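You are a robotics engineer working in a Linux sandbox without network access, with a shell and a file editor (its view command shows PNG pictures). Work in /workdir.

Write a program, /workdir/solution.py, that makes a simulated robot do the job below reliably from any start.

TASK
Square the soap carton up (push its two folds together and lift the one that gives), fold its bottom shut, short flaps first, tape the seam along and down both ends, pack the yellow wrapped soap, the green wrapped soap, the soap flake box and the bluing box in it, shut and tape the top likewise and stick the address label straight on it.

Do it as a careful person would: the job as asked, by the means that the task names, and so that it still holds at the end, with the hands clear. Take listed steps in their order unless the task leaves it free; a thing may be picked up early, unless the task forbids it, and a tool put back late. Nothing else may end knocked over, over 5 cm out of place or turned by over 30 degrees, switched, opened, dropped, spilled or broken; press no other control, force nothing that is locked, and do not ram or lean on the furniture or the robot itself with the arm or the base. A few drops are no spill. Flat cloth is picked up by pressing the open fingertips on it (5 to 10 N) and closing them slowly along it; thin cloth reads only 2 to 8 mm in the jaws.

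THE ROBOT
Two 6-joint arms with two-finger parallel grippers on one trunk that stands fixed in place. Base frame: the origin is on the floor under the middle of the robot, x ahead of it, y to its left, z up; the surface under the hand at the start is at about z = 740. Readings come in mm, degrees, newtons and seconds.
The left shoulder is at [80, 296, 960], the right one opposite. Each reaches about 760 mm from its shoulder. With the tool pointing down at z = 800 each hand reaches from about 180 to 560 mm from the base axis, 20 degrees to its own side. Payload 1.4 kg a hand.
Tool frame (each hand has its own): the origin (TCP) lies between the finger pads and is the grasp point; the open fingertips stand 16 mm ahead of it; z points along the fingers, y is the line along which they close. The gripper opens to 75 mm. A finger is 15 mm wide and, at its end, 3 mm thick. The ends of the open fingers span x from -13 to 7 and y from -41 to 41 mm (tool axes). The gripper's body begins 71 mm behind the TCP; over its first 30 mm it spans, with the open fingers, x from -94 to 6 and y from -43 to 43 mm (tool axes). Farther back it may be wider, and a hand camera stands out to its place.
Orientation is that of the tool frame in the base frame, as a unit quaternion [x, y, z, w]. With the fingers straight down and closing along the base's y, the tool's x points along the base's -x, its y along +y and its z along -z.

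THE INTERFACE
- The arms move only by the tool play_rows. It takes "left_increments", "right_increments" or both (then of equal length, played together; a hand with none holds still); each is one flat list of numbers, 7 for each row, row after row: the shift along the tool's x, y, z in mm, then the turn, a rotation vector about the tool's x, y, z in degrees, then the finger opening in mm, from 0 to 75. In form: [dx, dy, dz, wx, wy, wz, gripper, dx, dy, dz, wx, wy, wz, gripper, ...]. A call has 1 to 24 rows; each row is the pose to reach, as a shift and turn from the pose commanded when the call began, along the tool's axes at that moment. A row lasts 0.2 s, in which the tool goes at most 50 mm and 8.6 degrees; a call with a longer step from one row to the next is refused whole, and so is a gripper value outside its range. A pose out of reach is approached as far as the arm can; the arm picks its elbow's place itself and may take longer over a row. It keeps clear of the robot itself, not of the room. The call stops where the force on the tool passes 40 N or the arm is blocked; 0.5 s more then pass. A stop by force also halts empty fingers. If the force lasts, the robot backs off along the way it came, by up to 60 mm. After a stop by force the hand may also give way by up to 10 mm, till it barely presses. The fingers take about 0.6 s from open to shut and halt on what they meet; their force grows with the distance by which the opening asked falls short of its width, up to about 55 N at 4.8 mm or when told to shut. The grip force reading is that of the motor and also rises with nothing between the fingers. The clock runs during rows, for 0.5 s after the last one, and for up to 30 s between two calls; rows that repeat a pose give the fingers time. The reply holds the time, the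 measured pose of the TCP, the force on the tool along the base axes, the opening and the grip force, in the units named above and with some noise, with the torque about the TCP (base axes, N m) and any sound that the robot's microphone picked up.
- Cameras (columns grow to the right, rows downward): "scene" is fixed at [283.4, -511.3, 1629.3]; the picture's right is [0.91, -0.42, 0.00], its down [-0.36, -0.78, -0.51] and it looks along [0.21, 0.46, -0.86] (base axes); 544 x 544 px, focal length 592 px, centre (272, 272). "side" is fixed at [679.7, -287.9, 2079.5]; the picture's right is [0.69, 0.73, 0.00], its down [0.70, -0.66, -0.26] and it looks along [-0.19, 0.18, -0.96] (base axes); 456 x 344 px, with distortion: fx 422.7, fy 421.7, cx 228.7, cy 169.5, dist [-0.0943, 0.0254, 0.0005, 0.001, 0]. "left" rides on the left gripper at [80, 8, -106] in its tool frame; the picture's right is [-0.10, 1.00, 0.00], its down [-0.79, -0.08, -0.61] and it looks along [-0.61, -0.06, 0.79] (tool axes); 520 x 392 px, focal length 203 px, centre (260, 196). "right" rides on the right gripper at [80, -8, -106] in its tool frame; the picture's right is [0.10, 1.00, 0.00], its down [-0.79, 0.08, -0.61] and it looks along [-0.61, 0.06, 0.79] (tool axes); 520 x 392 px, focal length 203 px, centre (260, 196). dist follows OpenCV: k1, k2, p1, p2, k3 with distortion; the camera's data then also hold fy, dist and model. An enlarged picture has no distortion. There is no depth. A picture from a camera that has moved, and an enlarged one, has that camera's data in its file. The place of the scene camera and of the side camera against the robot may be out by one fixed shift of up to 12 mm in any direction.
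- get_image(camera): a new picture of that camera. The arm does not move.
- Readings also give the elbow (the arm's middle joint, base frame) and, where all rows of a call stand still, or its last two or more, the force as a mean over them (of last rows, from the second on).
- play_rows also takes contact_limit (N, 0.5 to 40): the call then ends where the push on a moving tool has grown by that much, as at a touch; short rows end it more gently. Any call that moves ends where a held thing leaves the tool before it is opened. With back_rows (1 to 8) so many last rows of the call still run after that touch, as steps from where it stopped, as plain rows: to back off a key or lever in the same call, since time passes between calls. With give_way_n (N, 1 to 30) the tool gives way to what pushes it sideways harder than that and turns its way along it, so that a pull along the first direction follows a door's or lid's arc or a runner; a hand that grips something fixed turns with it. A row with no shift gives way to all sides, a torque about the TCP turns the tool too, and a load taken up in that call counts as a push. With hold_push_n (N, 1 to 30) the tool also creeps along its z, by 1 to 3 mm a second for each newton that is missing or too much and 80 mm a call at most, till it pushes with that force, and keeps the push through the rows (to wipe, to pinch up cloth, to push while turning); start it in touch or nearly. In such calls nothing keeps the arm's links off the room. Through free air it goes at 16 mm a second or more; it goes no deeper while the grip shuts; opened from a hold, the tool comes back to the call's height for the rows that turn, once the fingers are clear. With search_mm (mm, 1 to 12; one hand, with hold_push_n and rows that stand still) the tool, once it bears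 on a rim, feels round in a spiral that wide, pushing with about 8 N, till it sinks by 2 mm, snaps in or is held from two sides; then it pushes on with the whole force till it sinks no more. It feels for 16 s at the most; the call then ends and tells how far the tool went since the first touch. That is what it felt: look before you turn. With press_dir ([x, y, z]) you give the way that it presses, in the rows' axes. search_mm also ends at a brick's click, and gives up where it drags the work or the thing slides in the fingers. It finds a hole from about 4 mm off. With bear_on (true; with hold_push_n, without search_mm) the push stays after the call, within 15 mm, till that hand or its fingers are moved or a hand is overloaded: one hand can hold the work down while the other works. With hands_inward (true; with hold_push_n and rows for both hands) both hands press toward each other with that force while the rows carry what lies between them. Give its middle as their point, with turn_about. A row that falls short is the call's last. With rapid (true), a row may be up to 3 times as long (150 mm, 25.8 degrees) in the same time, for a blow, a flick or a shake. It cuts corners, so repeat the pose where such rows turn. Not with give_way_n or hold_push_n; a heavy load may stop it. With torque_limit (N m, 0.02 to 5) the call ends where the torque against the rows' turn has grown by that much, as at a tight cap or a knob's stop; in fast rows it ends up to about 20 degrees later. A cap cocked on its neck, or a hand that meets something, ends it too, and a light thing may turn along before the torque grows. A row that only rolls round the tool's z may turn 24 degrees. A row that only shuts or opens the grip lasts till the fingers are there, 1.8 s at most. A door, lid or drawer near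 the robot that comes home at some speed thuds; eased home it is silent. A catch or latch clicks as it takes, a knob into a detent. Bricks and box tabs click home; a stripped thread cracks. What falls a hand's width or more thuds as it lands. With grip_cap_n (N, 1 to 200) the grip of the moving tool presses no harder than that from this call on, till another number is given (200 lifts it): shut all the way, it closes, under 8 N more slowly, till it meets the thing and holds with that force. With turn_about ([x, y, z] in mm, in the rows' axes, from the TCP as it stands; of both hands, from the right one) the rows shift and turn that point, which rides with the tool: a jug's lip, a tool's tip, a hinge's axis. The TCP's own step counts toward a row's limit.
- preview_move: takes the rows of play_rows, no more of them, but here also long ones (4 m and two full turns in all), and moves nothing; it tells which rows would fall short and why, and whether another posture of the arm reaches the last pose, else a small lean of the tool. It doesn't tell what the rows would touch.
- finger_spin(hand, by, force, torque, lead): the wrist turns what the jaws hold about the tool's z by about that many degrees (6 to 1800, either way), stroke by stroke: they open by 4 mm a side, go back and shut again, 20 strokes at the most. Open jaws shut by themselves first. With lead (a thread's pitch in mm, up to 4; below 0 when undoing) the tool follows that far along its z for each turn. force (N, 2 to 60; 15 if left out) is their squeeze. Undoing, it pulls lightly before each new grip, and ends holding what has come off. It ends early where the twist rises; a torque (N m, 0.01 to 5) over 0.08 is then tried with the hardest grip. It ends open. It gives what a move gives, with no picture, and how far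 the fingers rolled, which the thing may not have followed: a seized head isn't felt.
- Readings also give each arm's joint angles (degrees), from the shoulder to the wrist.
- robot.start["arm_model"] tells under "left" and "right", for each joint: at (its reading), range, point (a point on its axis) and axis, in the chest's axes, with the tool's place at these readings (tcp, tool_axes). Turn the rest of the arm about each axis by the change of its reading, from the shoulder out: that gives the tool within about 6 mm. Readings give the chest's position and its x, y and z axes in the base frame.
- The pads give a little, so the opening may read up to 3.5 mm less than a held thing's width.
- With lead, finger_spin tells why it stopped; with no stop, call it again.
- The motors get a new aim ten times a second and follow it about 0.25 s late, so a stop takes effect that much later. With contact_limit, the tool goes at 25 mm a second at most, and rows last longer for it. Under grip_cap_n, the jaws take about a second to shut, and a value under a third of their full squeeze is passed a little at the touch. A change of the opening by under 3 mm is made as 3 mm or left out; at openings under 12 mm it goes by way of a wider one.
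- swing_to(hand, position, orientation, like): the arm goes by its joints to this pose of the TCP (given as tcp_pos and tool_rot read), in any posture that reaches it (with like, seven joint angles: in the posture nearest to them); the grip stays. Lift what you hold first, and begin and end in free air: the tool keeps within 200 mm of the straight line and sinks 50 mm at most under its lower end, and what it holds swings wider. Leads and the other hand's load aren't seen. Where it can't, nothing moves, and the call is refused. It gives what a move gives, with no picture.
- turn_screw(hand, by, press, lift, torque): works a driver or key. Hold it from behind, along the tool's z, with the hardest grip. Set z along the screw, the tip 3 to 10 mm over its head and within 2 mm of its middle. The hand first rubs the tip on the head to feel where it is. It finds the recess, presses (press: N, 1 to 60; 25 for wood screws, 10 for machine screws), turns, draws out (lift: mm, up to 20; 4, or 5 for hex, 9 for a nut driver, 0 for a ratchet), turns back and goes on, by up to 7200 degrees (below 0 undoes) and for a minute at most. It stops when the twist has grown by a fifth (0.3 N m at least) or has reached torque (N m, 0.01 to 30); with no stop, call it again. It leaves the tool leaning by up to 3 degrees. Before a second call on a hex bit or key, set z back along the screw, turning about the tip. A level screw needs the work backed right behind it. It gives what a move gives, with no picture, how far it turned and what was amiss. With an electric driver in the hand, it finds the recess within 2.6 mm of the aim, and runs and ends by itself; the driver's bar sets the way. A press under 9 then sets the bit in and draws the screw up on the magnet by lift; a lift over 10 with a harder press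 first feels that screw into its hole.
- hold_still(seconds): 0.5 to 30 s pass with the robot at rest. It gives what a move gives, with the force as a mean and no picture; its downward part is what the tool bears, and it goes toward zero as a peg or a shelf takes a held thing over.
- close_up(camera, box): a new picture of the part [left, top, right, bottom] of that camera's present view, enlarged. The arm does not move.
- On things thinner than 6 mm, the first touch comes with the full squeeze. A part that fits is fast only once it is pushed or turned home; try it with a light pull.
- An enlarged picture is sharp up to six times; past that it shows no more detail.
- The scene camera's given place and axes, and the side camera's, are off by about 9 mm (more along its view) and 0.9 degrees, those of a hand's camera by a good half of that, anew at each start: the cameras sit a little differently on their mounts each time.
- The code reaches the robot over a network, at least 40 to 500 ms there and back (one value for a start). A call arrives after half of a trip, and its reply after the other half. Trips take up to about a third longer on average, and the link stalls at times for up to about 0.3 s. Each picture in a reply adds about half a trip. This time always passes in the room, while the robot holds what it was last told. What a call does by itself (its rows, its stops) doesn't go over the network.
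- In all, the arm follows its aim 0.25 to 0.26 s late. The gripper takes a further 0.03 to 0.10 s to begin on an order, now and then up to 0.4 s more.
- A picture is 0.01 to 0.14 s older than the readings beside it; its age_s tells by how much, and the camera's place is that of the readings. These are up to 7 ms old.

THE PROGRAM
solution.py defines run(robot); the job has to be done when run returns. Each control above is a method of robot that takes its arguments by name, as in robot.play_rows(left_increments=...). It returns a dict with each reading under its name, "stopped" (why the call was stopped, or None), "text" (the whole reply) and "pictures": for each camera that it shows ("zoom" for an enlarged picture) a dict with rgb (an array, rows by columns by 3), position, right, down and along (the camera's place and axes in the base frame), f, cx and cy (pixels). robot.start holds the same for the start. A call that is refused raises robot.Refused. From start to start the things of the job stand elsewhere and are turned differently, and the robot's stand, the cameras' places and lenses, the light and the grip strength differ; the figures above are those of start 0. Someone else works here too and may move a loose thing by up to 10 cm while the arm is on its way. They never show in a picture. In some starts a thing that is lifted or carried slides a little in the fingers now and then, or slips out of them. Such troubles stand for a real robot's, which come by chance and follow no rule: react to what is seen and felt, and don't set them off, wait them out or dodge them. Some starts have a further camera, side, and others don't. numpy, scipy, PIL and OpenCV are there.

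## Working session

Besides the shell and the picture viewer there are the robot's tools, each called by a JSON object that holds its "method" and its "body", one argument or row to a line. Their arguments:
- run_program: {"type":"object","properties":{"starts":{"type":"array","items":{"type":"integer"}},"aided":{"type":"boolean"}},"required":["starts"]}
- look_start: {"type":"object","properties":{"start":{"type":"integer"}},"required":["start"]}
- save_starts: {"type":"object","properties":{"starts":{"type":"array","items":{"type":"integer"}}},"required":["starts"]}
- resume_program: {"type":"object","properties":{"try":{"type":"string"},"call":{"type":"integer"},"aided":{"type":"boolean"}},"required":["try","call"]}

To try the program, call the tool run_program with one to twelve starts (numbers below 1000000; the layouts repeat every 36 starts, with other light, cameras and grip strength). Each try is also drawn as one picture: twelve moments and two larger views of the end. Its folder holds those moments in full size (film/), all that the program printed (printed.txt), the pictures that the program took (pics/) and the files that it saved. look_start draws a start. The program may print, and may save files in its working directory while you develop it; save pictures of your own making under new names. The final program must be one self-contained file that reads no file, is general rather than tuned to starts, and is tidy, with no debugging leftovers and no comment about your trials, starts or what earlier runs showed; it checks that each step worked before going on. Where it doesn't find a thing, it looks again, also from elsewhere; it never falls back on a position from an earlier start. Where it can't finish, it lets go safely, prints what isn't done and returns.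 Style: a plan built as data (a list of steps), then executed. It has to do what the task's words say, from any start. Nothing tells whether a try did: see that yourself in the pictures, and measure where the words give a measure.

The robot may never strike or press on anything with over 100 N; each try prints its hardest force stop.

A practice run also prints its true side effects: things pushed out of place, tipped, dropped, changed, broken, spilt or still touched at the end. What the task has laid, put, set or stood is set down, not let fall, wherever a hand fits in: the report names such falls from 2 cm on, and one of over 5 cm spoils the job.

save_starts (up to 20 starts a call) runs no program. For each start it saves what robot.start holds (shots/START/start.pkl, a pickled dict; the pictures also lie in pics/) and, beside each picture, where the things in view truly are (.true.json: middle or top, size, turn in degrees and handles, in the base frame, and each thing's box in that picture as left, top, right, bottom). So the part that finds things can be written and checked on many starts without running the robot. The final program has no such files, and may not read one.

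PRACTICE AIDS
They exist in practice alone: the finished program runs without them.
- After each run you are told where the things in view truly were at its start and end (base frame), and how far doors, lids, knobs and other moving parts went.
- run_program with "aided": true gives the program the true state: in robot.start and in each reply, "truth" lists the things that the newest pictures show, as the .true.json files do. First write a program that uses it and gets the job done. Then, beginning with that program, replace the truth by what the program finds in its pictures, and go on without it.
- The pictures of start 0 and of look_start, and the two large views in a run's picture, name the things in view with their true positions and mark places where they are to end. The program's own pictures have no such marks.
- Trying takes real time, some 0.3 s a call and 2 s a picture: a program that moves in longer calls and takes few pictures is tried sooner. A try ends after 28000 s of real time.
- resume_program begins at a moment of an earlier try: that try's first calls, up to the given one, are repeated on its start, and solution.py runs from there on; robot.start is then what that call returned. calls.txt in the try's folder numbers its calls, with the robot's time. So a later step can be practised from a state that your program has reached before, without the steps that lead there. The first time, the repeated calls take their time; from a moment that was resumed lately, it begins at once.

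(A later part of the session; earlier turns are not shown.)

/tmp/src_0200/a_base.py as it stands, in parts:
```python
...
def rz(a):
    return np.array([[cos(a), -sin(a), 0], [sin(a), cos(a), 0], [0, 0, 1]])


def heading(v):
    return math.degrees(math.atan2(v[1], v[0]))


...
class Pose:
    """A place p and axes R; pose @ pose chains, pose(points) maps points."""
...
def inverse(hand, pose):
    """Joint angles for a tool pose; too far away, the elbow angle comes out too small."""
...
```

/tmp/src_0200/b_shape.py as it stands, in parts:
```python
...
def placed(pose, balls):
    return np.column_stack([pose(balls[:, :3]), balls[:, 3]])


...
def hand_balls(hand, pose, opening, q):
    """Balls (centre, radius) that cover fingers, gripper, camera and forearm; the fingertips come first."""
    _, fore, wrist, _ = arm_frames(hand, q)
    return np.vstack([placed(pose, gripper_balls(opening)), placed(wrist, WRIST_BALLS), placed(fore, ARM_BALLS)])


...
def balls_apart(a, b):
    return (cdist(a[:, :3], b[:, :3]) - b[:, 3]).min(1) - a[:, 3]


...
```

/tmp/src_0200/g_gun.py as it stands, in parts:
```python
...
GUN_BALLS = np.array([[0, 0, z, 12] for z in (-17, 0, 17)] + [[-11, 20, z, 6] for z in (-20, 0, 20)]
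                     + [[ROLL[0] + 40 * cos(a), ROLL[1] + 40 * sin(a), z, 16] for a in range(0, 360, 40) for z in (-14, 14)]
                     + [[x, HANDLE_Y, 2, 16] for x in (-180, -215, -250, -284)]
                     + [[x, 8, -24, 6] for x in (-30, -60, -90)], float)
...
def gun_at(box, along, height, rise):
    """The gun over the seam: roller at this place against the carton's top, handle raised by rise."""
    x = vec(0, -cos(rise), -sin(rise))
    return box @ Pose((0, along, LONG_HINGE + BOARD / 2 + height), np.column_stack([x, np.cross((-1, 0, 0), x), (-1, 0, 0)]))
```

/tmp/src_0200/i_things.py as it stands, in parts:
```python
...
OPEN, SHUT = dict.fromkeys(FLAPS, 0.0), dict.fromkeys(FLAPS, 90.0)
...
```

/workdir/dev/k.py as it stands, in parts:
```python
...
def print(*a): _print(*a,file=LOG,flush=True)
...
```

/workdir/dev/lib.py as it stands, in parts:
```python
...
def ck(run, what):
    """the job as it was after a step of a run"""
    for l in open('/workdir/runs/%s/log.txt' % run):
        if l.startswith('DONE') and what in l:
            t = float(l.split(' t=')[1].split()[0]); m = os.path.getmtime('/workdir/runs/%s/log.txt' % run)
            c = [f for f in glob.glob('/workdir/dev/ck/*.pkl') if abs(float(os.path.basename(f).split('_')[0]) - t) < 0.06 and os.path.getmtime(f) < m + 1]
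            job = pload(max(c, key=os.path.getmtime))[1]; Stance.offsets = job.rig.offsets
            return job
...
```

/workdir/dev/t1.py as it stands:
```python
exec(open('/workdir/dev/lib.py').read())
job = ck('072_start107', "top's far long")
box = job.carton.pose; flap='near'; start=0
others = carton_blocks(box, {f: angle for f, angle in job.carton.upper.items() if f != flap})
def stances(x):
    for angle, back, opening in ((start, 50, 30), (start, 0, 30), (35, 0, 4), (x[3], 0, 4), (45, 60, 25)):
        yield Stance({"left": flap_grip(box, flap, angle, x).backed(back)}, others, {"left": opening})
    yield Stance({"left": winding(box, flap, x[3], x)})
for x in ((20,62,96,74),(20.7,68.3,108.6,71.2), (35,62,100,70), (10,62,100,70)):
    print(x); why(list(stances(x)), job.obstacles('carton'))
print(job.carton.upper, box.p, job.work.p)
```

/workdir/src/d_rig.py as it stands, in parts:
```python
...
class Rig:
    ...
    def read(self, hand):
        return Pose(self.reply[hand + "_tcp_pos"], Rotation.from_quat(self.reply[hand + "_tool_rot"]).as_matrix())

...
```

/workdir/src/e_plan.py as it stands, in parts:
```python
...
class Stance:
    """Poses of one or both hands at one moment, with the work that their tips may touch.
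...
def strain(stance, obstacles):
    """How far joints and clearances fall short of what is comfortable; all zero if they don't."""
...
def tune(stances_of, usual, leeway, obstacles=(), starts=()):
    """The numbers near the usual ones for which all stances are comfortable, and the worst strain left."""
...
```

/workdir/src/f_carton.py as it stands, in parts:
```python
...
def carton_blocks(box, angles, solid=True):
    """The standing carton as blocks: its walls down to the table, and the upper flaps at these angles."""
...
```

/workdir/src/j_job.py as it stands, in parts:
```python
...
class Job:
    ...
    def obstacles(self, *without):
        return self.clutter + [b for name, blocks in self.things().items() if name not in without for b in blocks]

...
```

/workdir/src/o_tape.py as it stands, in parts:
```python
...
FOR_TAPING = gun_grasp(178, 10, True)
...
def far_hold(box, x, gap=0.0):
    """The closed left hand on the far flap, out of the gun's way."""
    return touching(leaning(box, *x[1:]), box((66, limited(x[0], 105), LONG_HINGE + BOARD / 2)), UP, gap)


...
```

```bash
cd /workdir; cat /tmp/t1.py; cat dev/lib.py; cat dev/ed.py; cat mk; grep -h "far hold" runs/075_*/log.txt | head -40; echo; grep -h "far hold" runs/074_*/log.txt | head -30
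```

```text
exec(open('/workdir/dev/lib.py').read())
job=ck('074_start133',"fold the bottom's near")
_l=log
def log(*a): pass
base=job.carton.pose
import time
for dx,dy,yaw in [(0,0,None),(0,0,35),(25,0,30),(-25,0,30),(0,25,30),(0,-25,30),(25,20,40),(-25,-25,40),(35,0,27),(-35,0,27),(0,38,27),(0,-38,27),(30,-20,43)]:
    if yaw is None: box=base
    else: box=Pose((*(job.work.p[:2]+(dx,dy)),base.p[2]),rz(yaw))
    guns=[gun_at(box,*place) for place in ((40,12,85),(123,12,46),(136,-56,42),(165,-30,46))]
    def stances(x):
        return [Stance({"left": far_hold(box, x), "right": gun @ FOR_TAPING}, carton_blocks(box, SHUT), {"right": 22}, placed(gun, GUN_BALLS)) for gun in guns]
    res=[]
    for st0 in [(60,40,40,-60),(20,45,30,-50),(110,45,45,-70),(60,55,20,-30),(60,25,55,-95)]:
        usual,leeway=np.array((60,40,40,-60.)),np.array((60,25,25,40.))
        def residuals(x): return np.concatenate([2*x]+[strain(s,job.obstacles("carton","gun")) for s in stances(usual+leeway*x)])
        x,left=minimise(residuals,(np.array(st0)-usual)/leeway)
        res.append('%4.0f %s'%(left[4:].max(),np.round(usual+leeway*x).astype(int)))
    print(box.p[:2].round(),round(heading(box.R[:,0])),*res)
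import glob, os
os.chdir('/workdir/dev')
for f in sorted(glob.glob('/workdir/src/[a-y]_*.py')) + ['/workdir/dev/dbg.py']:
    exec(compile(open(f).read(), f, 'exec'))
os.chdir('/workdir')
def log(*a): print(*a, flush=True)
def save(img, name='t'): cv2.imwrite(f'/workdir/dev/{name}.png', img[..., ::-1])
def grid_of(ims, cols):
    h = max(i.shape[0] for i in ims); w = max(i.shape[1] for i in ims)
    ims = [np.pad(i, ((0, h - i.shape[0]), (0, w - i.shape[1]), (0, 0))) for i in ims]
    ims += [np.zeros_like(ims[0])] * (-len(ims) % cols)
    return np.vstack([np.hstack(ims[i:i + cols]) for i in range(0, len(ims), cols)])
def why(stances,obstacles=[]):
    for i,s in enumerate(stances):
        for h,p in s.poses.items():
            q=inverse(h,p); B=hand_balls(h,p,s.openings.get(h,0),q)
            c=clearances(B,s.work+[TABLE_TOP]); d=clearances(B,list(obstacles)+s.others+ROBOT); n=len(FINGER_BALLS)*2
            print('   ',i,h[0],np.round(q).astype(int),'finger %.0f body %.0f(%d) obst %.0f(%d)'%(c[20:n].min(),c[n:].min(),c[n:].argmin(),d.min(),d.argmin()-n),'strain %.1f'%strain(s,list(obstacles)).max())
def ck(run, what):
    """the job as it was after a step of a run"""
    for l in open('/workdir/runs/%s/log.txt' % run):
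        if l.startswith('DONE') and what in l:
            t = float(l.split(' t=')[1].split()[0]); m = os.path.getmtime('/workdir/runs/%s/log.txt' % run)
            c = [f for f in glob.glob('/workdir/dev/ck/*.pkl') if abs(float(os.path.basename(f).split('_')[0]) - t) < 0.06 and os.path.getmtime(f) < m + 1]
            job = pload(max(c, key=os.path.getmtime))[1]; Stance.offsets = job.rig.offsets
            return job
def pics_of(run):
    import json
    for f in sorted(glob.glob('/workdir/runs/%s/pics/*.png' % run)):
        d = json.load(open(f[:-4] + '.json')); d['rgb'] = cv2.imread(f)[..., ::-1].copy(); yield os.path.basename(f)[:-4], d
def survey_views(run, count=13):
    """calibrated views of a run's survey, from its pictures alone"""
    R = type('R', (), {})(); R.start = pickle.load(open('/workdir/shots/0/start.pkl', 'rb')); rig = Rig(R); V = []; last = {}
    for name, d in list(pics_of(run)):
        cam = name.split('_')[1]
        if name.startswith('000') or len(V) >= count: continue
        v = View(d, cam)
        if cam in HANDS: v.joints = inverse(cam, v.told @ rig.nominal_mounts[cam].inv())
        V.append(v)
    k = -1
    for v in V:
        if v.camera == 'left': k += 1
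        kk = k + 1 if v.camera == 'scene' else k
        v.mask_out(np.vstack([np.vstack([hand_balls(h, forward(h, SURVEY[h][kk]), 75, vec(*SURVEY[h][kk])), placed(arm_frames(h, vec(*SURVEY[h][kk]))[0], UPPER_BALLS)]) for h in HANDS]))
    c = calibrate(V, rig.nominal_mounts); W = level_grid(np.arange(330, 640, 10.), np.arange(-450, 250, 10.), TABLE)
    for cam in CAMERAS:
        cast = np.median(np.vstack([chroma(v.sample(v.rgb, W))[v.sees(W)] for v in V if v.camera == cam]), 0) - WOOD
        for v in V:
            if v.camera == cam: v.cast = cast
    return V, c
def plot(job, extra=(), k=0.6):
    """top view: x up, y to the left"""
    im = np.full((int(800 * k), int(1300 * k), 3), 255, np.uint8)
    px = lambda P: np.round(np.c_[(500 - P[:, 1]) * k, (900 - P[:, 0]) * k]).astype(np.int32)
    def blk(b, c, t=1): cv2.polylines(im, [cv2.convexHull(px(b.corners()))], True, c, t)
    T = job.table; cv2.polylines(im, [px(np.array([(T.near, -800), (T.near, T.left), (900, T.left)]))], False, (120, 80, 0), 2)
    for b in (job.zone or []): blk(b, (170, 220, 170))
    for b in job.clutter + ROBOT: blk(b, (150, 150, 150))
    for n, bs in job.things().items():
        for b in bs: blk(b, {'y': (200, 200, 0), 'g': (0, 150, 0), 's': (255, 100, 200), 'b': (0, 0, 255), 'c': (150, 90, 30), 'f': (0, 0, 0)}[n[0]] if n != 'gun' else (255, 0, 0), 2 if n != 'carton' else 1)
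    for b in extra: blk(b, (0, 200, 200))
    return im
def pics_between(run, t0, t1):
    """files of the pictures taken between two times"""
    calls = [l.split() for l in open('/workdir/runs/%s/calls.txt' % run) if l.split()[-1] in ('close_up', 'get_image')]
    fs = [f for f in sorted(glob.glob('/workdir/runs/%s/pics/*.png' % run), key=lambda f: int(os.path.basename(f).split('_')[0])) if not os.path.basename(f).startswith('000')]
    return [(float(c[1]), f) for c, f in zip(calls, fs) if t0 <= float(c[1]) <= t1]
def show(run, t0, t1, cols=3, h=380):
    ims = []
    for t, f in pics_between(run, t0, t1):
        im = cv2.imread(f)[..., ::-1]; im = cv2.resize(im, None, fx=h / im.shape[0], fy=h / im.shape[0], interpolation=cv2.INTER_AREA).copy()
        cv2.putText(im, '%.0f' % t, (4, 16), 0, 0.55, (255, 255, 0), 2); ims.append(im)
    save(grid_of(ims, cols)); print(len(ims))
def sub(p, a, b, n=1):
    s=open(p).read(); assert s.count(a)>=1, (p,a); open(p,'w').write(s.replace(a,b) if n==0 else s.replace(a,b,n))
def between(p, a, b, new):
    s=open(p).read(); i=s.index(a); j=s.index(b,i+1) if b else len(s); open(p,'w').write(s[:i]+new+s[j:])
A,B,C,D,E,F,G,H,I,J,K,L,M,N,O,P,Y=['/workdir/src/%s.py'%n for n in 'a_base b_shape c_calib d_rig e_plan f_carton g_gun h_see i_things j_job k_goods l_square m_turn n_flaps o_tape p_label y_run'.split()]
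#!/bin/sh
cd /workdir; cat src/[a-y]_*.py dev/dbg.py "$@" > solution.py; python3 -m py_compile solution.py; date +%T
  far hold [ 64.1  35.6  49.9 -61.4] 0.0
  far hold [ 62.2  35.8  46.3 -62. ] 0.0
  far hold [ 62.  36.  46. -62.] 0.0
  far hold [ 62.  36.  46. -62.] 2.8
  far hold [ 63.   35.9  47.9 -61.6] 0.0
  far hold [ 62.  36.  46. -62.] 0.0
  far hold [ 62.  36.  46. -62.] 0.0
  far hold [ 62.  36.  46. -62.] 12.5
  far hold [ 62.  36.  46. -62.] 0.0
  far hold [ 62.  36.  46. -62.] 0.0
  far hold [ 60.   27.4  48.5 -67.1] 0.0
  far hold [ 62.  36.  46. -62.] 0.0
  far hold [ 62.  36.  46. -62.] 21.3
  far hold [ 62.  36.  46. -62.] 0.0
  far hold [ 62.  36.  46. -62.] 5.3
  far hold [ 62.  36.  46. -62.] 12.3
  far hold [ 62.  36.  46. -62.] 0.0
  far hold [ 62.  36.  46. -62.] 16.3
  far hold [ 64.6  35.8  50.7 -61.1] 0.0
  far hold [ 62.4  35.9  46.2 -61.9] 0.0
  far hold [ 62.  36.  46. -62.] 0.0
  far hold [ 62.  36.  46. -62.] 0.0
  far hold [ 62.  36.  46. -62.] 0.0
  far hold [ 63.6  35.5  48.8 -61.6] 0.0
  far hold [ 62.  36.  46. -62.] 0.0
  far hold [ 62.  36.  46. -62.] 0.0
  far hold [ 62.  36.  46. -62.] 0.0
  far hold [ 62.  36.  46. -62.] 0.0
  far hold [ 62.  36.  46. -62.] 6.5
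  far hold [ 62.7  35.9  47.2 -61.8] 0.0

  far hold [ 61.   43.5  39.8 -58.3] 0.0
  far hold [ 60.  40.  40. -60.] 0.0
  far hold [ 77.2  43.3  40.3 -38.7] 2.6
  far hold [ 60.  40.  40. -60.] 0.0
  far hold [ 60.  40.  40. -60.] 7.6
  far hold [ 60.  40.  40. -60.] 7.6
  far hold [ 59.9  40.7  39.7 -59.8] 0.9
  far hold [ 60.  40.  40. -60.] 0.0
  far hold [ 46.6  46.7  46.1 -56.3] 0.2
  far hold [ 63.   39.5  42.5 -59.5] 0.0
  far hold [ 60.  40.  40. -60.] 0.0
  far hold [ 62.4  39.2  41.8 -59.6] 0.0
  far hold [ 60.  40.  40. -60.] 0.0
  far hold [ 60.  40.  40. -60.] 0.0
  far hold [ 51.1  46.3  47.4 -53.3] 0.5
  far hold [ 61.6  39.3  41.2 -59.8] 0.4
  far hold [ 60.  40.  40. -60.] 0.0
  far hold [ 60.  40.  40. -60.] 0.0
  far hold [ 33.3  73.3  64.7 -82. ] 5.9
  far hold [ 62.5  38.9  42.8 -59.8] 0.1
  far hold [ 60.  40.  40. -60.] 0.0
  far hold [ 60.  40.  40. -60.] 0.0
  far hold [ 60.  40.  40. -60.] 0.8
  far hold [ 60.  40.  40. -60.] 6.9
  far hold [ 60.  40.  40. -60.] 7.4
  far hold [ 60.  40.  40. -60.] 10.0
```

```bash
cd /workdir; export OMP_NUM_THREADS=1 OPENBLAS_NUM_THREADS=1; cat > /tmp/t6.py <<'EOF'
exec(open('/workdir/dev/lib.py').read())
def log(*a): pass
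PL=((40,12,85),(76,12,66),(112,12,48),(137,12,42),(153,8,42),(152,-10,42),(136,-56,42),(160,-50,55))
def report(job,box,x):
    guns=[gun_at(box,*p) for p in PL]
    L=far_hold(box,x); q=inverse('left',L); lb=hand_balls('left',L,0,q)
    ap=[]
    for g in guns:
        R=g@FOR_TAPING; rb=np.vstack([hand_balls('right',R,22,inverse('right',R)),placed(g,GUN_BALLS)])
        ap.append(balls_apart(lb,rb).min())
    s=strain(Stance({'left':L},carton_blocks(box,SHUT)),job.obstacles('carton','gun')).max()
    return '%3.0f/%3.0f'%(min(ap),s)
for run,step in (('075_start127',"fold the bottom's near"),('075_start127',"fold the top's near"),('075_start139',"fold the top's near"),('075_start140',"fold the bottom's near")):
    job=ck(run,step); base=job.carton.pose
    print(run,step,base.p.round(),round(heading(base.R[:,0])),job.work.p.round())
    for dx,dy,yaw in [(0,0,None),(0,0,35),(25,0,30),(-25,0,30),(0,25,30),(0,-25,30),(25,20,40),(-25,-25,40),(35,0,27),(-35,0,27),(0,38,27),(0,-38,27),(30,-20,43)]:
        box=base if yaw is None else Pose((*(job.work.p[:2]+(dx,dy)),base.p[2]),rz(yaw))
        guns=[gun_at(box,*place) for place in ((40,12,85),(123,12,46),(153,8,42),(136,-56,42),(165,-30,46))]
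        def stances(x):
            return [Stance({"left": far_hold(box, x), "right": gun @ FOR_TAPING}, carton_blocks(box, SHUT), {"right": 22}, placed(gun, GUN_BALLS)) for gun in guns]
        x,left=tune(stances,(60,40,40,-60),(40,25,25,40),job.obstacles("carton","gun"),[(60,25,55,-95),(110,45,45,-70)])
        print('  ',(dx,dy,yaw),*[report(job,box,c) for c in ((60,40,40,-60),(62,36,46,-62),(60,45,35,-55),(50,45,35,-50),(60,50,30,-45))],'|',x.round(),round(left),report(job,box,x))
EOF
python3 /tmp/t6.py
```

```text
075_start127 fold the bottom's near [ 430. -178.  876.] 33 [ 429. -175.  740.]
   (0, 0, None)  23/ 23  18/  0  37/ 73  34/ 77  34/101 | [ 62.  41.  43. -52.] 1  25/  0
   (0, 0, 35)  29/  4  27/  0  37/ 58  34/ 62  34/ 85 | [ 60.  40.  41. -60.] 0  28/  0
   (25, 0, 30)   8/ 89  19/ 50   8/123   5/128   9/155 | [ 88.  46.  50. -34.] 1  24/  0
   (-25, 0, 30)  12/ 10   7/  0  32/ 65  31/ 69  34/ 93 | [ 75.  59.  47. -76.] 0  26/  0
   (0, 25, 30)  13/ 52 -11/  0  17/ 85  16/ 89  16/115 | [143.  32.  53. -89.] 2  23/  0
   (0, -25, 30)  32/ 71  23/ 10  26/103  25/108  27/134 | [ 74.  35.  50. -64.] 0  24/  0
   (25, 20, 40)  35/  0  37/  0  37/ 30  34/ 49  34/ 71 | [ 60.  40.  40. -60.] 0  35/  0
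   (-25, -25, 40)  37/  0  38/  0  37/  0  34/  0  34/  6 | [ 60.  40.  40. -60.] 0  37/  0
   (35, 0, 27) -15/122  -9/ 81   9/159  13/164  24/193 | [158.  43.  58. -37.] 3  22/  0
   (-35, 0, 27)   2/ 25  -6/  0  21/ 75  21/ 79  26/104 | [136.  56.  46. -48.] 2  23/  0
   (0, 38, 27)  -4/ 68 -20/  6  -4/103  -6/107  -9/134 | [ 202.   51.   56. -148.] 11  14/  0
   (0, -38, 27)  13/ 97  23/ 58  12/132  12/137  27/164 | [ 162.   54.   40. -167.] 2  23/  0
   (30, -20, 43)  37/  0  38/  0  37/ 29  34/ 49  34/ 67 | [ 60.  40.  40. -60.] 0  37/  0
075_start127 fold the top's near [ 432. -190.  792.] 33 [ 429. -175.  740.]
   (0, 0, None)  17/ 10  22/  0  27/ 66  27/ 71  31/ 97 | [ 57.  45.  44. -48.] 0  24/  0
   (0, 0, 35)  25/  0  36/  0  31/ 18  34/ 28  34/ 68 | [ 60.  40.  40. -60.] 0  25/  0
   (25, 0, 30)   1/ 68  -7/  5   3/104   3/109   6/139 | [ 64.  28.  54. -83.] 0  25/  0
   (-25, 0, 30)   8/  0  19/  0  20/ 32  20/ 51  24/ 77 | [ 62.  56.  45. -49.] 0  25/  0
   (0, 25, 30)  -9/  7  -3/  0   2/ 65   1/ 70   5/ 98 | [ 68.  34.  64. -61.] 0  25/  0
   (0, -25, 30)  17/ 51  10/  0  20/ 84  19/ 90  23/117 | [ 79.  43.  52. -34.] 1  24/  0
   (25, 20, 40)  37/  0  38/  0  37/  1  34/  7  34/ 54 | [ 60.  40.  40. -60.] 0  37/  0
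   (-25, -25, 40)  37/  0  38/  0  37/  0  34/  0  34/  0 | [ 60.  40.  40. -60.] 10  37/  0
   (35, 0, 27) -13/101  -8/ 60  -7/140  -8/145  -4/177 | [ 99.  27.  57. -61.] 2  25/  0
   (-35, 0, 27)  -5/  0   6/  0   9/ 55   8/ 60  12/ 87 | [ 64.  31.  50. -72.] 0  25/  0
   (0, 38, 27) -21/ 39 -28/  0 -18/ 83 -19/ 88 -14/117 | [ 68.  24.  52. -70.] 0  23/  0
   (0, -38, 27)  11/ 77   2/ 17  13/113  11/118  16/147 | [129.  49.  49. -39.] 1  22/  0
   (30, -20, 43)  37/  0  38/  0  37/  1  34/  8  34/ 51 | [ 60.  40.  40. -60.] 10  37/  0
075_start139 fold the top's near [ 422. -191.  792.] 33 [ 418. -175.  740.]
   (0, 0, None)  21/  0  30/  0  32/ 52  32/ 57  34/ 82 | [ 62.  43.  43. -58.] 0  25/  0
   (0, 0, 35)  32/  0  38/  0  34/  2  34/  8  34/ 55 | [ 60.  40.  40. -60.] 0  32/  0
   (25, 0, 30)   3/ 56  -5/  0   5/ 91   4/ 96   9/124 | [ 72.  26.  50. -68.] 0  25/  0
   (-25, 0, 30)  15/  0  27/  0  20/ 10  21/ 17  30/ 64 | [ 64.  40.  46. -58.] 7  25/  0
   (0, 25, 30)  -6/  0   5/  0   8/ 53   7/ 58  11/ 85 | [ 64.  31.  50. -72.] 0  25/  0
   (0, -25, 30)  12/ 17  16/  0  22/ 71  22/ 77  26/103 | [ 69.  50.  46. -52.] 0  23/  0
   (25, 20, 40)  37/  0  38/  0  37/  0  34/  0  34/ 22 | [ 60.  40.  40. -60.] 0  37/  0
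   (-25, -25, 40)  37/  0  38/  0  37/  0  34/  0  34/  0 | [ 60.  40.  40. -60.] 11  37/  0
   (35, 0, 27) -11/ 88 -10/ 41 -10/126 -11/131  -5/162 | [ 76.  28.  62. -68.] 0  24/  0
   (-35, 0, 27)   2/  0  14/  0  14/ 26  14/ 43  19/ 74 | [ 66.  33.  49. -62.] 7  25/  0
   (0, 38, 27) -21/ 12 -18/  0 -11/ 70 -12/ 75  -7/103 | [153.  37.  62. -40.] 2  23/  0
   (0, -38, 27)  11/ 65   3/  2  14/100  13/105  17/133 | [113.  52.  49. -49.] 1  23/  0
   (30, -20, 43)  37/  0  38/  0  37/  0  34/  0  34/ 17 | [ 60.  40.  40. -60.] 12  37/  0
075_start140 fold the bottom's near [ 415. -171.  876.] 34 [ 418. -175.  740.]
   (0, 0, None)  23/  0  23/  0  37/ 35  34/ 51  34/ 74 | [ 60.  42.  40. -59.] 0  26/  0
   (0, 0, 35)  28/  0  29/  0  37/ 32  34/ 50  34/ 72 | [ 60.  40.  40. -60.] 0  28/  0
   (25, 0, 30)  20/ 76   8/ 16  11/110  11/115  10/141 | [ 97.  48.  49. -39.] 1  24/  0
   (-25, 0, 30)  11/  0   9/  0  34/ 53  34/ 57  34/ 81 | [ 65.  51.  43. -55.] 0  25/  0
   (0, 25, 30)  -2/ 20 -10/  0  18/ 72  18/ 76  24/102 | [104.  31.  56. -64.] 0  25/  0
   (0, -25, 30)  33/ 59  19/  0  35/ 91  34/ 95  33/120 | [ 64.  40.  51. -59.] 0  24/  0
   (25, 20, 40)  36/  0  38/  0  37/  9  34/ 15  34/ 58 | [ 60.  40.  40. -60.] 0  36/  0
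   (-25, -25, 40)  37/  0  38/  0  37/  0  34/  0  34/  0 | [ 60.  40.  40. -60.] 0  37/  0
   (35, 0, 27)  -8/109   2/ 68  -7/145  -5/150   6/179 | [148.  48.  54. -39.] 2  23/  0
   (-35, 0, 27)   4/  7  -3/  0  24/ 62  24/ 67  30/ 91 | [118.  54.  41. -38.] 2  23/  1
   (0, 38, 27)  -3/ 56 -28/  0   1/ 90   1/ 94  -1/120 | [192.  37.  56. -95.] 8  17/  0
   (0, -38, 27)  19/ 85  21/ 35  19/119  17/124  19/150 | [ 79.  33.  51. -58.] 2  23/  0
   (30, -20, 43)  37/  0  38/  0  37/  9  34/ 16  34/ 55 | [ 60.  40.  40. -60.] 0  37/  0
```

```bash
cd /workdir; export OMP_NUM_THREADS=1 OPENBLAS_NUM_THREADS=1; for s in 140 141 131; do echo == $s; grep -E "^  gun |far hold|TROUBLE|STOP" runs/075_start$s/log.txt | head -18 | cut -c1-170; done; grep -n "job.work\b" src/*.py | cut -c1-200 | head -30; grep -n "WORK" src/*.py | cut -c1-220
```

```text
== 140
  far hold [ 63.6  35.5  48.8 -61.6] 0.0
  gun ready t=413 [   2.1 -166.8  -47.1] op 21.8  gun err [-0.2 -3.6 -1.5] TRUE [ 414.1 -169.9  876. ] yaw 34.7
  gun wall t=417 [   0.  -134.2  -55.2] op 21.8  
  gun over t=421 [-10.4 -82.9  10.4] op 21.8 rr 
  gun down t=424 [  -1.7 -101.9    8.5] op 21.8 rr 
  gun mid t=426 [ -1.5 -23.4   9.4] op 21.8 rrr gun err [-0.8 -4.  -2.6] TRUE [ 414.1 -170.1  876. ] yaw 34.7
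  gun end t=439 [  1.1 107.4  12.4] op 21.8 rrrrrsr 
  gun drop t=441 [ -3.4 152.3  -7.2] op 21.8 rrrrrsr 
  gun off t=443 [  0.1 140.  -13.9] op 21.8 rrrrrsr 
  gun wall2 t=445 [ -4.4 128.6 -11.4] op 21.8 rrrrrsrr 
  gun half t=446 [ -1.1 129.4 -36. ] op 21.8 rrrrrsrrr 
  gun bottom t=448 [ -0.4 130.1 -55.8] op 21.8 rrrrrsrrr gun err [-1.9 -5.7  2.7] TRUE [ 416.1 -170.9  876. ] yaw 36.0
  gun c0 t=449 [  3.1 144.8 -62.4] op 21.8 rrrrrsrrr gun err [-2.  -2.   4.4] TRUE [ 416.1 -170.9  876. ] yaw 36.0
  gun c1 t=451 [  0.5 161.3 -55.8] op 21.8 rrrrrsrrr gun err [-1.6 -6.   4. ] TRUE [ 416.1 -170.9  876. ] yaw 36.0
  gun c2 t=453 [  0.6 161.2 -55.5] op 21.8 rrrrrsrrr gun err [-1.6 -6.1  4.3] TRUE [ 415.8 -170.6  876. ] yaw 36.0
  gun cut t=457 [ 2.8 56.9 66.1] op 21.8 rrrrrsrrrs gun err [-1.8 -6.   0.5] TRUE [ 415.8 -170.6  876. ] yaw 36.0
TROUBLE tape the bottom the tape does not run the whole way [('tape', 2603)]
  far hold [ 62.  36.  46. -62.] 0.0
== 141
  far hold [ 62.  36.  46. -62.] 0.0
  gun ready t=451 [   0.6 -165.2  -49.2] op 21.8  gun err [-1.3 -2.3 -0.8] TRUE [ 420.6 -176.9  876. ] yaw 33.5
  gun wall t=454 [   0.5 -136.6  -55.6] op 21.8  
  gun over t=458 [ -8.3 -88.4   9.9] op 21.8 r 
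  gun down t=462 [  -0.4 -104.9    8. ] op 21.9 rr 
  gun mid t=464 [ -0.6 -21.7   8.5] op 21.8 rrr gun err [-1.  -3.2 -2.8] TRUE [ 420.9 -176.7  876. ] yaw 33.5
  gun end t=475 [  1.6 107.7  12. ] op 21.8 rrrrsr 
  gun drop t=478 [ -3.3 150.7  -9.6] op 21.8 rrrrsr 
  gun off t=479 [  1.3 138.  -12.3] op 21.8 rrrrsr 
  gun wall2 t=481 [ -4.9 126.3 -12. ] op 21.8 rrrrsrr 
  gun half t=482 [ -0.6 126.5 -36.9] op 21.8 rrrrsrrr 
  gun bottom t=484 [ -0.6 127.2 -57.9] op 21.8 rrrrsrrrr gun err [-2.2 -7.7  2.4] TRUE [ 421.5 -177.1  876. ] yaw 34.0
  gun c0 t=485 [  2.7 141.8 -62.4] op 21.8 rrrrsrrrr gun err [-1.3 -4.5  4.2] TRUE [ 421.5 -177.1  876. ] yaw 34.0
  gun c1 t=486 [  0.9 158.1 -55.1] op 21.8 rrrrsrrrr gun err [-1.  -8.1  3.5] TRUE [ 421.5 -177.1  876. ] yaw 34.0
  gun c2 t=488 [  1.3 158.2 -55. ] op 21.8 rrrrsrrrr gun err [-0.9 -8.1  3.6] TRUE [ 421.5 -177.1  876. ] yaw 34.0
  gun cut t=492 [ 0.6 59.3 63. ] op 21.8 rrrrsrrrrs gun err [-1.1 -5.4 -1.7] TRUE [ 421.5 -177.1  876. ] yaw 34.0
TROUBLE tape the bottom the tape does not run the whole way [('tape', 2603)]
  far hold [ 62.  36.  46. -62.] 0.0
== 131
  far hold [ 62.  36.  46. -62.] 0.0
  gun ready t=488 [   0.3 -166.9  -49.4] op 22.0  gun err [ 4.7 -3.8 -0.9] TRUE [ 412.3 -175.8  876. ] yaw 35.5
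  gun wall t=492 [  -1.  -133.2  -57.3] op 22.0  
  gun over t=496 [ -7.3 -87.9   9.7] op 22.0 r 
  gun down t=500 [  -1.3 -101.4    7.2] op 22.0 rr 
  gun mid t=502 [ -0.3 -21.3   8.2] op 22.0 rrr gun err [ 4.4 -3.9 -2.4] TRUE [ 412.  -175.7  876. ] yaw 35.5
  gun end t=514 [  3.6 110.7  13.1] op 22.0 rrrrrr 
  gun drop t=517 [ -3.7 152.7  -8. ] op 22.0 rrrrrrr 
  gun off t=518 [  0.8 141.2 -14.7] op 22.0 rrrrrrr 
  gun wall2 t=520 [ -7.5 125.8 -12.1] op 22.0 rrrrrrr 
  gun half t=522 [ -3.7 126.6 -37.6] op 22.0 rrrrrrrr 
  gun bottom t=524 [ -3.5 127.4 -57.5] op 22.0 rrrrrrrr gun err [  2.9 -10.7   4.4] TRUE [ 413.4 -176.1  876. ] yaw 36.3
  gun c0 t=526 [  2.5 145.2 -62.8] op 22.0 rrrrrrrr gun err [ 4.1 -7.4  5.8] TRUE [ 413.4 -176.1  876. ] yaw 36.3
  gun c1 t=527 [  2.4 162.5 -55.6] op 22.0 rrrrrrrr gun err [  5.  -10.2   5.1] TRUE [ 413.4 -176.1  876. ] yaw 36.3
  gun c2 t=530 [  2.5 162.5 -55.3] op 22.0 rrrrrrrr gun err [  5.1 -10.3   5.5] TRUE [ 413.4 -176.1  876. ] yaw 36.3
  gun cut t=534 [ 0.1 60.1 63.6] op 22.0 rrrrrrrrs gun err [ 4.3 -8.5 -0. ] TRUE [ 413.4 -176.1  876. ] yaw 36.3
STOP ['stopped in row 4 (right hand): the held thing left the tool; the commanded pose is now the measured one']
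TROUBLE pack the green wrapped soap stopped: stopped in row 4 (right hand): the held thing left the tool; the commanded pose is now the measured one [('pack', 1798), ('pi
src/k_goods.py:228:    return vec(max(job.table.near + 62, 310), job.work.p[1] + 255, TABLE)
src/l_square.py:47:    return squaring_zone(job.square_at) + working_zone(job.work) + [span(Pose(hand_over_spot(job)), (-55, 55), (-55, 55), (0, 50))]
src/l_square.py:74:    job.work = min((Pose((x, y, TABLE), rz(35)) for x in range(385, 441, 11) for y in range(-215, -140, 10)), key=work_cost)
src/l_square.py:91:    log('places', job.square_at.p, heading(job.square_at.R[:, 0]), 'route', len(job.route), 'work', job.work.p, 'cost %.1f %.1f' % (cost, work_cost(job.work)))  # DEV
src/m_turn.py:64:    job.mishaps += [Carton(lying(job.work, wall), wall, result.upper, result.lower) for wall in (88, 65)]
src/m_turn.py:88:    return Carton(standing(*job.work.p[:2], heading(job.work.R[:, 0]), lower == SHUT), lower=lower)
src/m_turn.py:98:        over, *down = ahead(job.work, (12, 210), (12, height + 9), (-5, height - 3))
src/m_turn.py:116:        return [start + ahead(job.work, (-5, 145), (0, 180)), ahead(job.work, (-45, 178), (-55, 160)),
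src/m_turn.py:117:                ahead(job.work, (-50, 137), (-15, 132), (12, 114), (32, 87), (19, 87))]
src/m_turn.py:130:        start, goal = level_frame(box) @ Pose((0, 0, height)), job.work @ Pose((0, 0, height))
src/m_turn.py:134:        far, turned = level_frame(job.carton.pose).gap(job.work)
src/o_tape.py:86:    middle, others, best = Pose(GUN_MIDDLE), job.obstacles("gun") + working_zone(job.work), (np.inf, None)
```

```bash
cd /workdir; cat src/k_goods.py
```

```text
# ---------------------------------------------------------------- moving and packing the goods

EASY, FEASIBLE, LIFT = 6.0, 13.0, 62.0
SLOTS, FLOOR = dict(zip(GOODS, (34, -34, 34, -34))), 1.5 * BOARD - LONG_HINGE


def good_grasp(size, along, pitch=0.0):
    return Pose((limited(along, size[0] / 2 - 12), 0, 23 - size[2] / 2), ry(pitch) @ rx(180))


def both_ways(good):
    return [Block(good.pose @ Pose(R=rz(a)), good.size) for a in (0, 180)]


def tipped(good, lean):
    """The pose of one of the goods as it is tipped onto a long edge."""
    return (good.pose @ Pose(R=rx(lean))).shifted(good.size[1] / 2 * abs(sin(lean)) * UP)


def grasp_stances(hand, good, grasp, lean=0.0):
    """At one of the goods and just clear of it."""
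    core, pose = Block(good.pose, good.size - (0, 20, 0)), tipped(good, lean) @ grasp
    return [Stance({hand: p}, [core], {hand: round(good.size[1] + 22)}) for p in (pose, pose.backed(80), pose.shifted(LIFT * UP))]


def slot_of(job, name):
    """Where it is to lie in the carton: two side by side and two on these, clear of the left flap's swing."""
    size, box = job.goods[name].size, job.carton.pose
    place = vec(SLOTS[name], -22, FLOOR + size[2] / 2)
    for below in [good for other, good in job.packed.items() if SLOTS[other] == SLOTS[name]]:
        place[2] += below.size[2]
    return Block(box @ Pose(place, rz(90)), size)


def over_flaps(good):
    """How far above its place it clears the open flaps."""
    return TABLE + 2 * LONG_HINGE + FLAP + 20 - (good.pose.p[2] - good.size[2] / 2)


def slot_stances(job, name, grasp, lean):
    slot = slot_of(job, name)
    walls, pose = carton_blocks(job.carton.pose, job.carton.upper, solid=False), tipped(slot, lean) @ grasp
    return [Stance({"right": pose.shifted(share * over_flaps(slot) * UP)}, walls, {"right": round(slot.size[1] + 8)})
            for share in (0, 0.3, 1)]


def awkwardness(hand, good, obstacles):
    """The strain of taking it in one of the plainest ways."""
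    return min(worst(grasp_stances(hand, way, good_grasp(good.size, 12, pitch)), obstacles)
               for way in both_ways(good) for pitch in (6, 22))


class PickPlan:
    """How a hand takes one of the goods: which way round, where, and leaning how far there and in the carton."""

    def __init__(self, job, name, hand, to_pack=False, carton=None):
        plans = []
        for good in both_ways(job.goods[name]):
            def stances(x):
                grasp = good_grasp(good.size, *x[:2])
                for stance in grasp_stances(hand, good, grasp, limited(x[2], 22)):
                    stance.others = (carton or job.carton).blocks()
                    yield stance
                if to_pack:
                    yield from slot_stances(job, name, grasp, x[3])

            usual = (8 + 4 * to_pack, 4 * to_pack, 0, -SLOTS[name] / 5)
            x, left = tune(stances, usual, (6, 14, 4, 5), job.obstacles(name, "carton"))
            plans.append((left + np.abs(x[1:3]) @ (0.06, 0.25), good, x))
        self.strain, self.good, x = min(plans, key=lambda plan: plan[0])
        self.grasp, self.lean, self.packing_lean = good_grasp(self.good.size, *x[:2]), limited(x[2], 22), x[3]
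        log('   plan', name[:6], hand, x, round(self.strain, 1))  # DEV


def search_good(job, name):
    return search(job, functools.partial(find_good, name=name, others=job.other_goods(name)), name)


def search_carton(job, name):
    """The block of one of the goods if it lies in the open carton."""
    box, slot = job.carton.pose, slot_of(job, name)
    job.travel({"right": (slot.pose @ good_grasp(slot.size, 12, 4)).shifted(over_flaps(slot) * UP)}, {"right": 60}, rest=1)
    levels = [box @ Pose((0, -10, FLOOR + height), rz(90)) for height in (0, 38)[:1 + bool(job.packed)]]
    good, match = fit_good(job.rig.look_at(box.p, 320), name, levels, 72, job.other_goods(name), job.carton.blocks())
    log('   in carton', name, match, good and box.inv()(good.pose.p))  # DEV
    return good if match > THING_MATCH else None


def still_there(job, name, hand):
    """Measures anew where one of the goods lies, and tells whether that is about where it was thought to."""
    good = job.goods[name]
    pose = see_close(job, good_model(GOODS[name][0], good.size), good.pose, 110, hand)
    job.goods[name] = Block(pose, good.size) if pose else search_good(job, name)
    return pose and sum(pose.gap(good.pose)) < 18


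def pick(job, name, hand, to_pack=False):
    rig = job.rig
    for _ in range(4):
        plan = PickPlan(job, name, hand, to_pack)
        good = job.goods[name] = plan.good
        grasp = plan.grasp
        if plan.strain > FEASIBLE + 5:
            raise Trouble(f"no way to take hold of the {name}")
        job.travel({hand: (tipped(good, plan.lean) @ grasp).backed(80)}, {hand: round(good.size[1] + 22)}, rest=2)
        if still_there(job, name, hand):
            break
    else:
        raise Trouble(f"the {name} does not stay in place")
    pose = tipped(job.goods[name], plan.lean)
    close_in(rig, hand, pose @ grasp, 40)
    rig.set_grip(hand, 0, rest=6, grip_cap_n=25)
    if rig.opening(hand) < 20:
        raise Trouble(f"the fingers missed the {name}")
    length, width, height = good.size
    balls = np.array([(x, 0, 0, max(width, height) / 2 + 2) for x in np.linspace(-1, 1, 4) * (length / 2 - 16)])
    job.take_up(hand, name, Pose(pose.inv()(rig.pose(hand).p) * (1, 0, 1), grasp.R), balls)
    rig.go(hand, rig.aim[hand].shifted(LIFT * UP), step=18)
    if not -6 < rig.opening(hand) - width < 5:
        raise Trouble(f"the {name} sits askew in the fingers")
    return plan


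def close_in(rig, hand, pose, distance):
    """Brings the fingers exactly to a pose, along their own direction from this far back."""
    rig.go(hand, pose.backed(distance), step=25, rest=1)
    rig.settle(hand, pose.backed(distance))
    lag = rig.aim[hand].p - rig.pose(hand).p
    rig.go(hand, pose.shifted(lag * (1, 1, 0)), step=14, rest=1)
    rig.settle(hand, pose, tries=2)


def put(job, hand, place, height, wide, lean=0.0):
    """Sets down what the hand holds, from this high above its place, and withdraws the same way."""
    rig, (name, grasp) = job.rig, job.holding[hand]
    pose, near = tipped(place, lean) @ grasp, min(height, 48)

    def lower(goal, slack, step, rest):
        rig.go(hand, goal, step=step, rest=rest)
        if rig.pose(hand).p[2] > goal.p[2] + slack:
            rig.go(hand, pose.shifted(height * UP), step=25)
            raise Trouble(f"something is in the way of the {name}")

    job.travel({hand: pose.shifted(height * UP)}, step=36, rest=1)
    for above in sorted({max(height - 55, near), near}, reverse=True):
        lower(pose.shifted(above * UP), 18, 25, 1)
    rig.settle(hand, pose.shifted(near * UP), tries=2)
    lag = rig.aim[hand].p - rig.pose(hand).p
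    lower(pose.shifted(lag * (1, 1, 0) - 2 * UP), 36, 12, 2)
    st(rig, 'put')  # DEV
    rig.set_grip(hand, min(round(rig.opening(hand) + wide), 75), rest=3, grip_cap_n=200)
    job.let_be(hand, place)
    rig.go(hand, rig.aim[hand].shifted(50 * UP), step=15)
    rig.go(hand, pose.shifted(max(height, 75) * UP), step=30, rest=1)


def coming_obstacles(job, name):
    """All that is in the way of one of the goods now, or will be once the carton stands."""
    return job.obstacles(name) + (at_work(job, SHUT).blocks() if job.carton.lies() else [])


def slide_plan(job, name):
    """A hand, its pose on top of one of the goods and a free, straight shift after which the left hand
    can take that more easily; None if there is no such shift."""
    good, obstacles = job.goods[name], job.obstacles(name)
    later, room = coming_obstacles(job, name), min(clearances(good.dots(), obstacles).min() - 1, 9)
    options, best = [], (awkwardness("left", good, later) - 1.5, None)
    for way in (vec(cos(a), sin(a), 0) for a in range(0, 360, 15)):
        ends = []
        for distance in range(15, 181, 15):
            moved = good.moved(Pose(distance * way))
            if clearances(moved.dots(), obstacles).min() < room or not job.table.holds(moved.corners(), 10).all():
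                break
            ends.append((awkwardness("left", moved, later) + distance / 50, distance * way))
        options += sorted(ends, key=lambda end: end[0])[:1]
    for (cost, shift), hand in itertools.product(sorted(options, key=lambda option: option[0])[:8], HANDS):
        outward, across = heading(good.pose.p - arm_base(hand)), good.pose.R[:, 1]
        spot = good.pose.p + good.size[2] / 2 * UP - (good.size[1] / 2 - 11) * (unit(shift) @ across) * across

        def press(x):
            return touching(rz(outward + x[0]) @ rx(x[1]) @ ry(limited(x[2], 28)) @ DOWN, spot, UP)

        def stances(x):
            return [Stance({hand: press(x).shifted(share * shift + gap * UP)}, [good.moved(Pose(share * shift))])
                    for share, gap in ((0, 0), (0, 35), (0.5, 0), (1, 0), (1, 35))]

        if cost < best[0]:
            x, left = tune(stances, (0, 0, -15), (40, 14, 14), obstacles, [(75, -55, -15), (-75, 55, -15)])
            if left < FEASIBLE and cost + left / 2 < best[0]:
                best = cost + left / 2, (hand, press(x), shift)
                log('   slide', name[:6], hand, shift, x, round(cost, 1), round(left, 1))  # DEV
    return best[1]


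def slide(rig, hand, press, shift):
    """Presses with the very tip, which grips, and draws it along until it is there or slips off; gives how far it came."""
    rig.go(hand, press.shifted(14 * UP), step=15, rest=1)
    rig.settle(hand, press.shifted(14 * UP), within=3, tries=2)
    rig.go(hand, press, pushing(hand, press, -4.5 * UP), step=8, rest=1)
    st(rig, 'on top')  # DEV
    for share in np.linspace(0, 1, 2 + int(np.linalg.norm(shift) / 24))[1:]:
        rig.go(hand, pushing(hand, press.shifted(share * shift), 2 * unit(shift) - 4.5 * UP), step=10, rest=2 * int(share))
        if rig.pose(hand)(TIP)[2] < press(TIP)[2] - 14:
            break
    st(rig, 'slid')  # DEV
    at = press.shifted((rig.pose(hand)(TIP) - press(TIP)) * (1, 1, 0))
    rig.go(hand, at, at.shifted(45 * UP), step=12, rest=2)
    return at.p - press.p


def loosen(job, name):
    """Slides one of the goods under a fingertip until it is easy to take; gives the strain that is left."""
    for attempt in range(6):
        strained = PickPlan(job, name, "left").strain
        plan = strained > EASY and attempt < 5 and slide_plan(job, name)
        if not plan:
            return strained
        (hand, press, shift), before = plan, job.goods[name]
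        job.travel({hand: press.shifted(35 * UP)}, {hand: 0}, rest=3)
        if still_there(job, name, hand):
            shift = slide(job.rig, hand, press.shifted(job.goods[name].pose.p - before.pose.p), shift)
            job.goods[name] = job.goods[name].moved(Pose(shift))
            still_there(job, name, hand)


def hand_over_spot(job):
    return vec(max(job.table.near + 62, 310), job.work.p[1] + 255, TABLE)


def free_spot(job, name, grasp, for_right):
    """The free place on the table nearest to the hand-over spot where the left hand can set the good down:
    one from which the right hand can pack it, or else one outside the working zone. None if there is none."""
    size, obstacles = job.goods[name].size, coming_obstacles(job, name)
    grid = job.table.grid(TABLE + size[2] / 2, 25, 15.0).reshape(-1, 3)
    grid = grid[np.argsort(np.linalg.norm(grid - hand_over_spot(job), axis=1))[:200 if for_right else 1500]]
    for margin, bearable in ((28, EASY), (16, EASY), (10, FEASIBLE)):
        zone = [] if for_right else job.zone if margin > 20 else job.zone[:-1]
        blocks, best = obstacles + [Block(b.pose, b.size + 24 - 2 * margin) for b in zone], (bearable, None)
        for place in grid[clearances(np.column_stack([grid, np.full(len(grid), size[1] / 2)]), blocks) > margin][:400]:
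            for good in (Block(Pose(place, rz(yaw)), size) for yaw in range(0, 360, 20)):
                if job.rig.room("left", good.pose @ grasp) < 3:
                    continue
                if clearances(good.dots(), blocks).min() < margin or not job.table.holds(good.corners(), 8).all():
                    continue
                strained = worst(grasp_stances("left", good, grasp), obstacles)
                if for_right and strained < best[0]:
                    strained = max(strained, awkwardness("right", good, obstacles))
                best = min(best, (strained, good), key=lambda option: option[0])
            if best[0] < 2:
                break
        if best[1]:
            return best[1]


def shift_good(job, name, for_right):
    loosen(job, name)
    if not free_spot(job, name, PickPlan(job, name, "left").grasp, for_right):
        raise Trouble(f"no free place for the {name}")
    pick(job, name, "left")
    put(job, "left", free_spot(job, name, job.holding["left"][1], for_right) or job.goods[name], LIFT, 22)


def hand_over(job, name):
    """The left hand brings it within the right hand's reach, and first clears a place for that if need be."""
    others = sorted(set(job.goods) - {name}, key=lambda other: -math.dist(job.goods[other].pose.p, hand_over_spot(job)))
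    loosen(job, name)
    while others and not free_spot(job, name, PickPlan(job, name, "left").grasp, True):
        shift_good(job, others.pop(), False)
    shift_good(job, name, True)


def in_carton(job, name):
    return (np.abs(job.carton.pose.inv()(job.goods[name].pose.p)[:2]) < (HALF_WIDTH, HALF_LENGTH)).all()


def lies_packed(job, name):
    """Whether it lies in the carton already: about in its place, or where the hand cannot mend that."""
    good, slot = job.goods[name].pose, slot_of(job, name).pose
    in_place = math.dist(good.p, slot.p) < 16 and abs(good.R[:, 0] @ slot.R[:, 0]) > cos(12)
    return in_carton(job, name) and (in_place or PickPlan(job, name, "right", True).strain > FEASIBLE + 5)


def pack(job, name):
    """The right hand lays it in the carton."""
    def over_slot():
        slot = slot_of(job, name)
        return {"right": (tipped(slot, lean) @ job.holding["right"][1]).shifted(over_flaps(slot) * UP)}, slot

    if not lies_packed(job, name):
        if not in_carton(job, name) and PickPlan(job, name, "right", True).strain > EASY:
            hand_over(job, name)
        see_carton(job)
        lean = pick(job, name, "right", True).packing_lean
        slot = approach(job, over_slot, {})
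        put(job, "right", slot, over_flaps(slot), 9, lean)
        if not see_close(job, good_model(GOODS[name][0], slot.size), slot.pose, 110, "right"):
            job.lost[name] = "right"
            raise Trouble(f"the {name} is not to be seen in its place")
    job.packed[name] = job.goods.pop(name)
```

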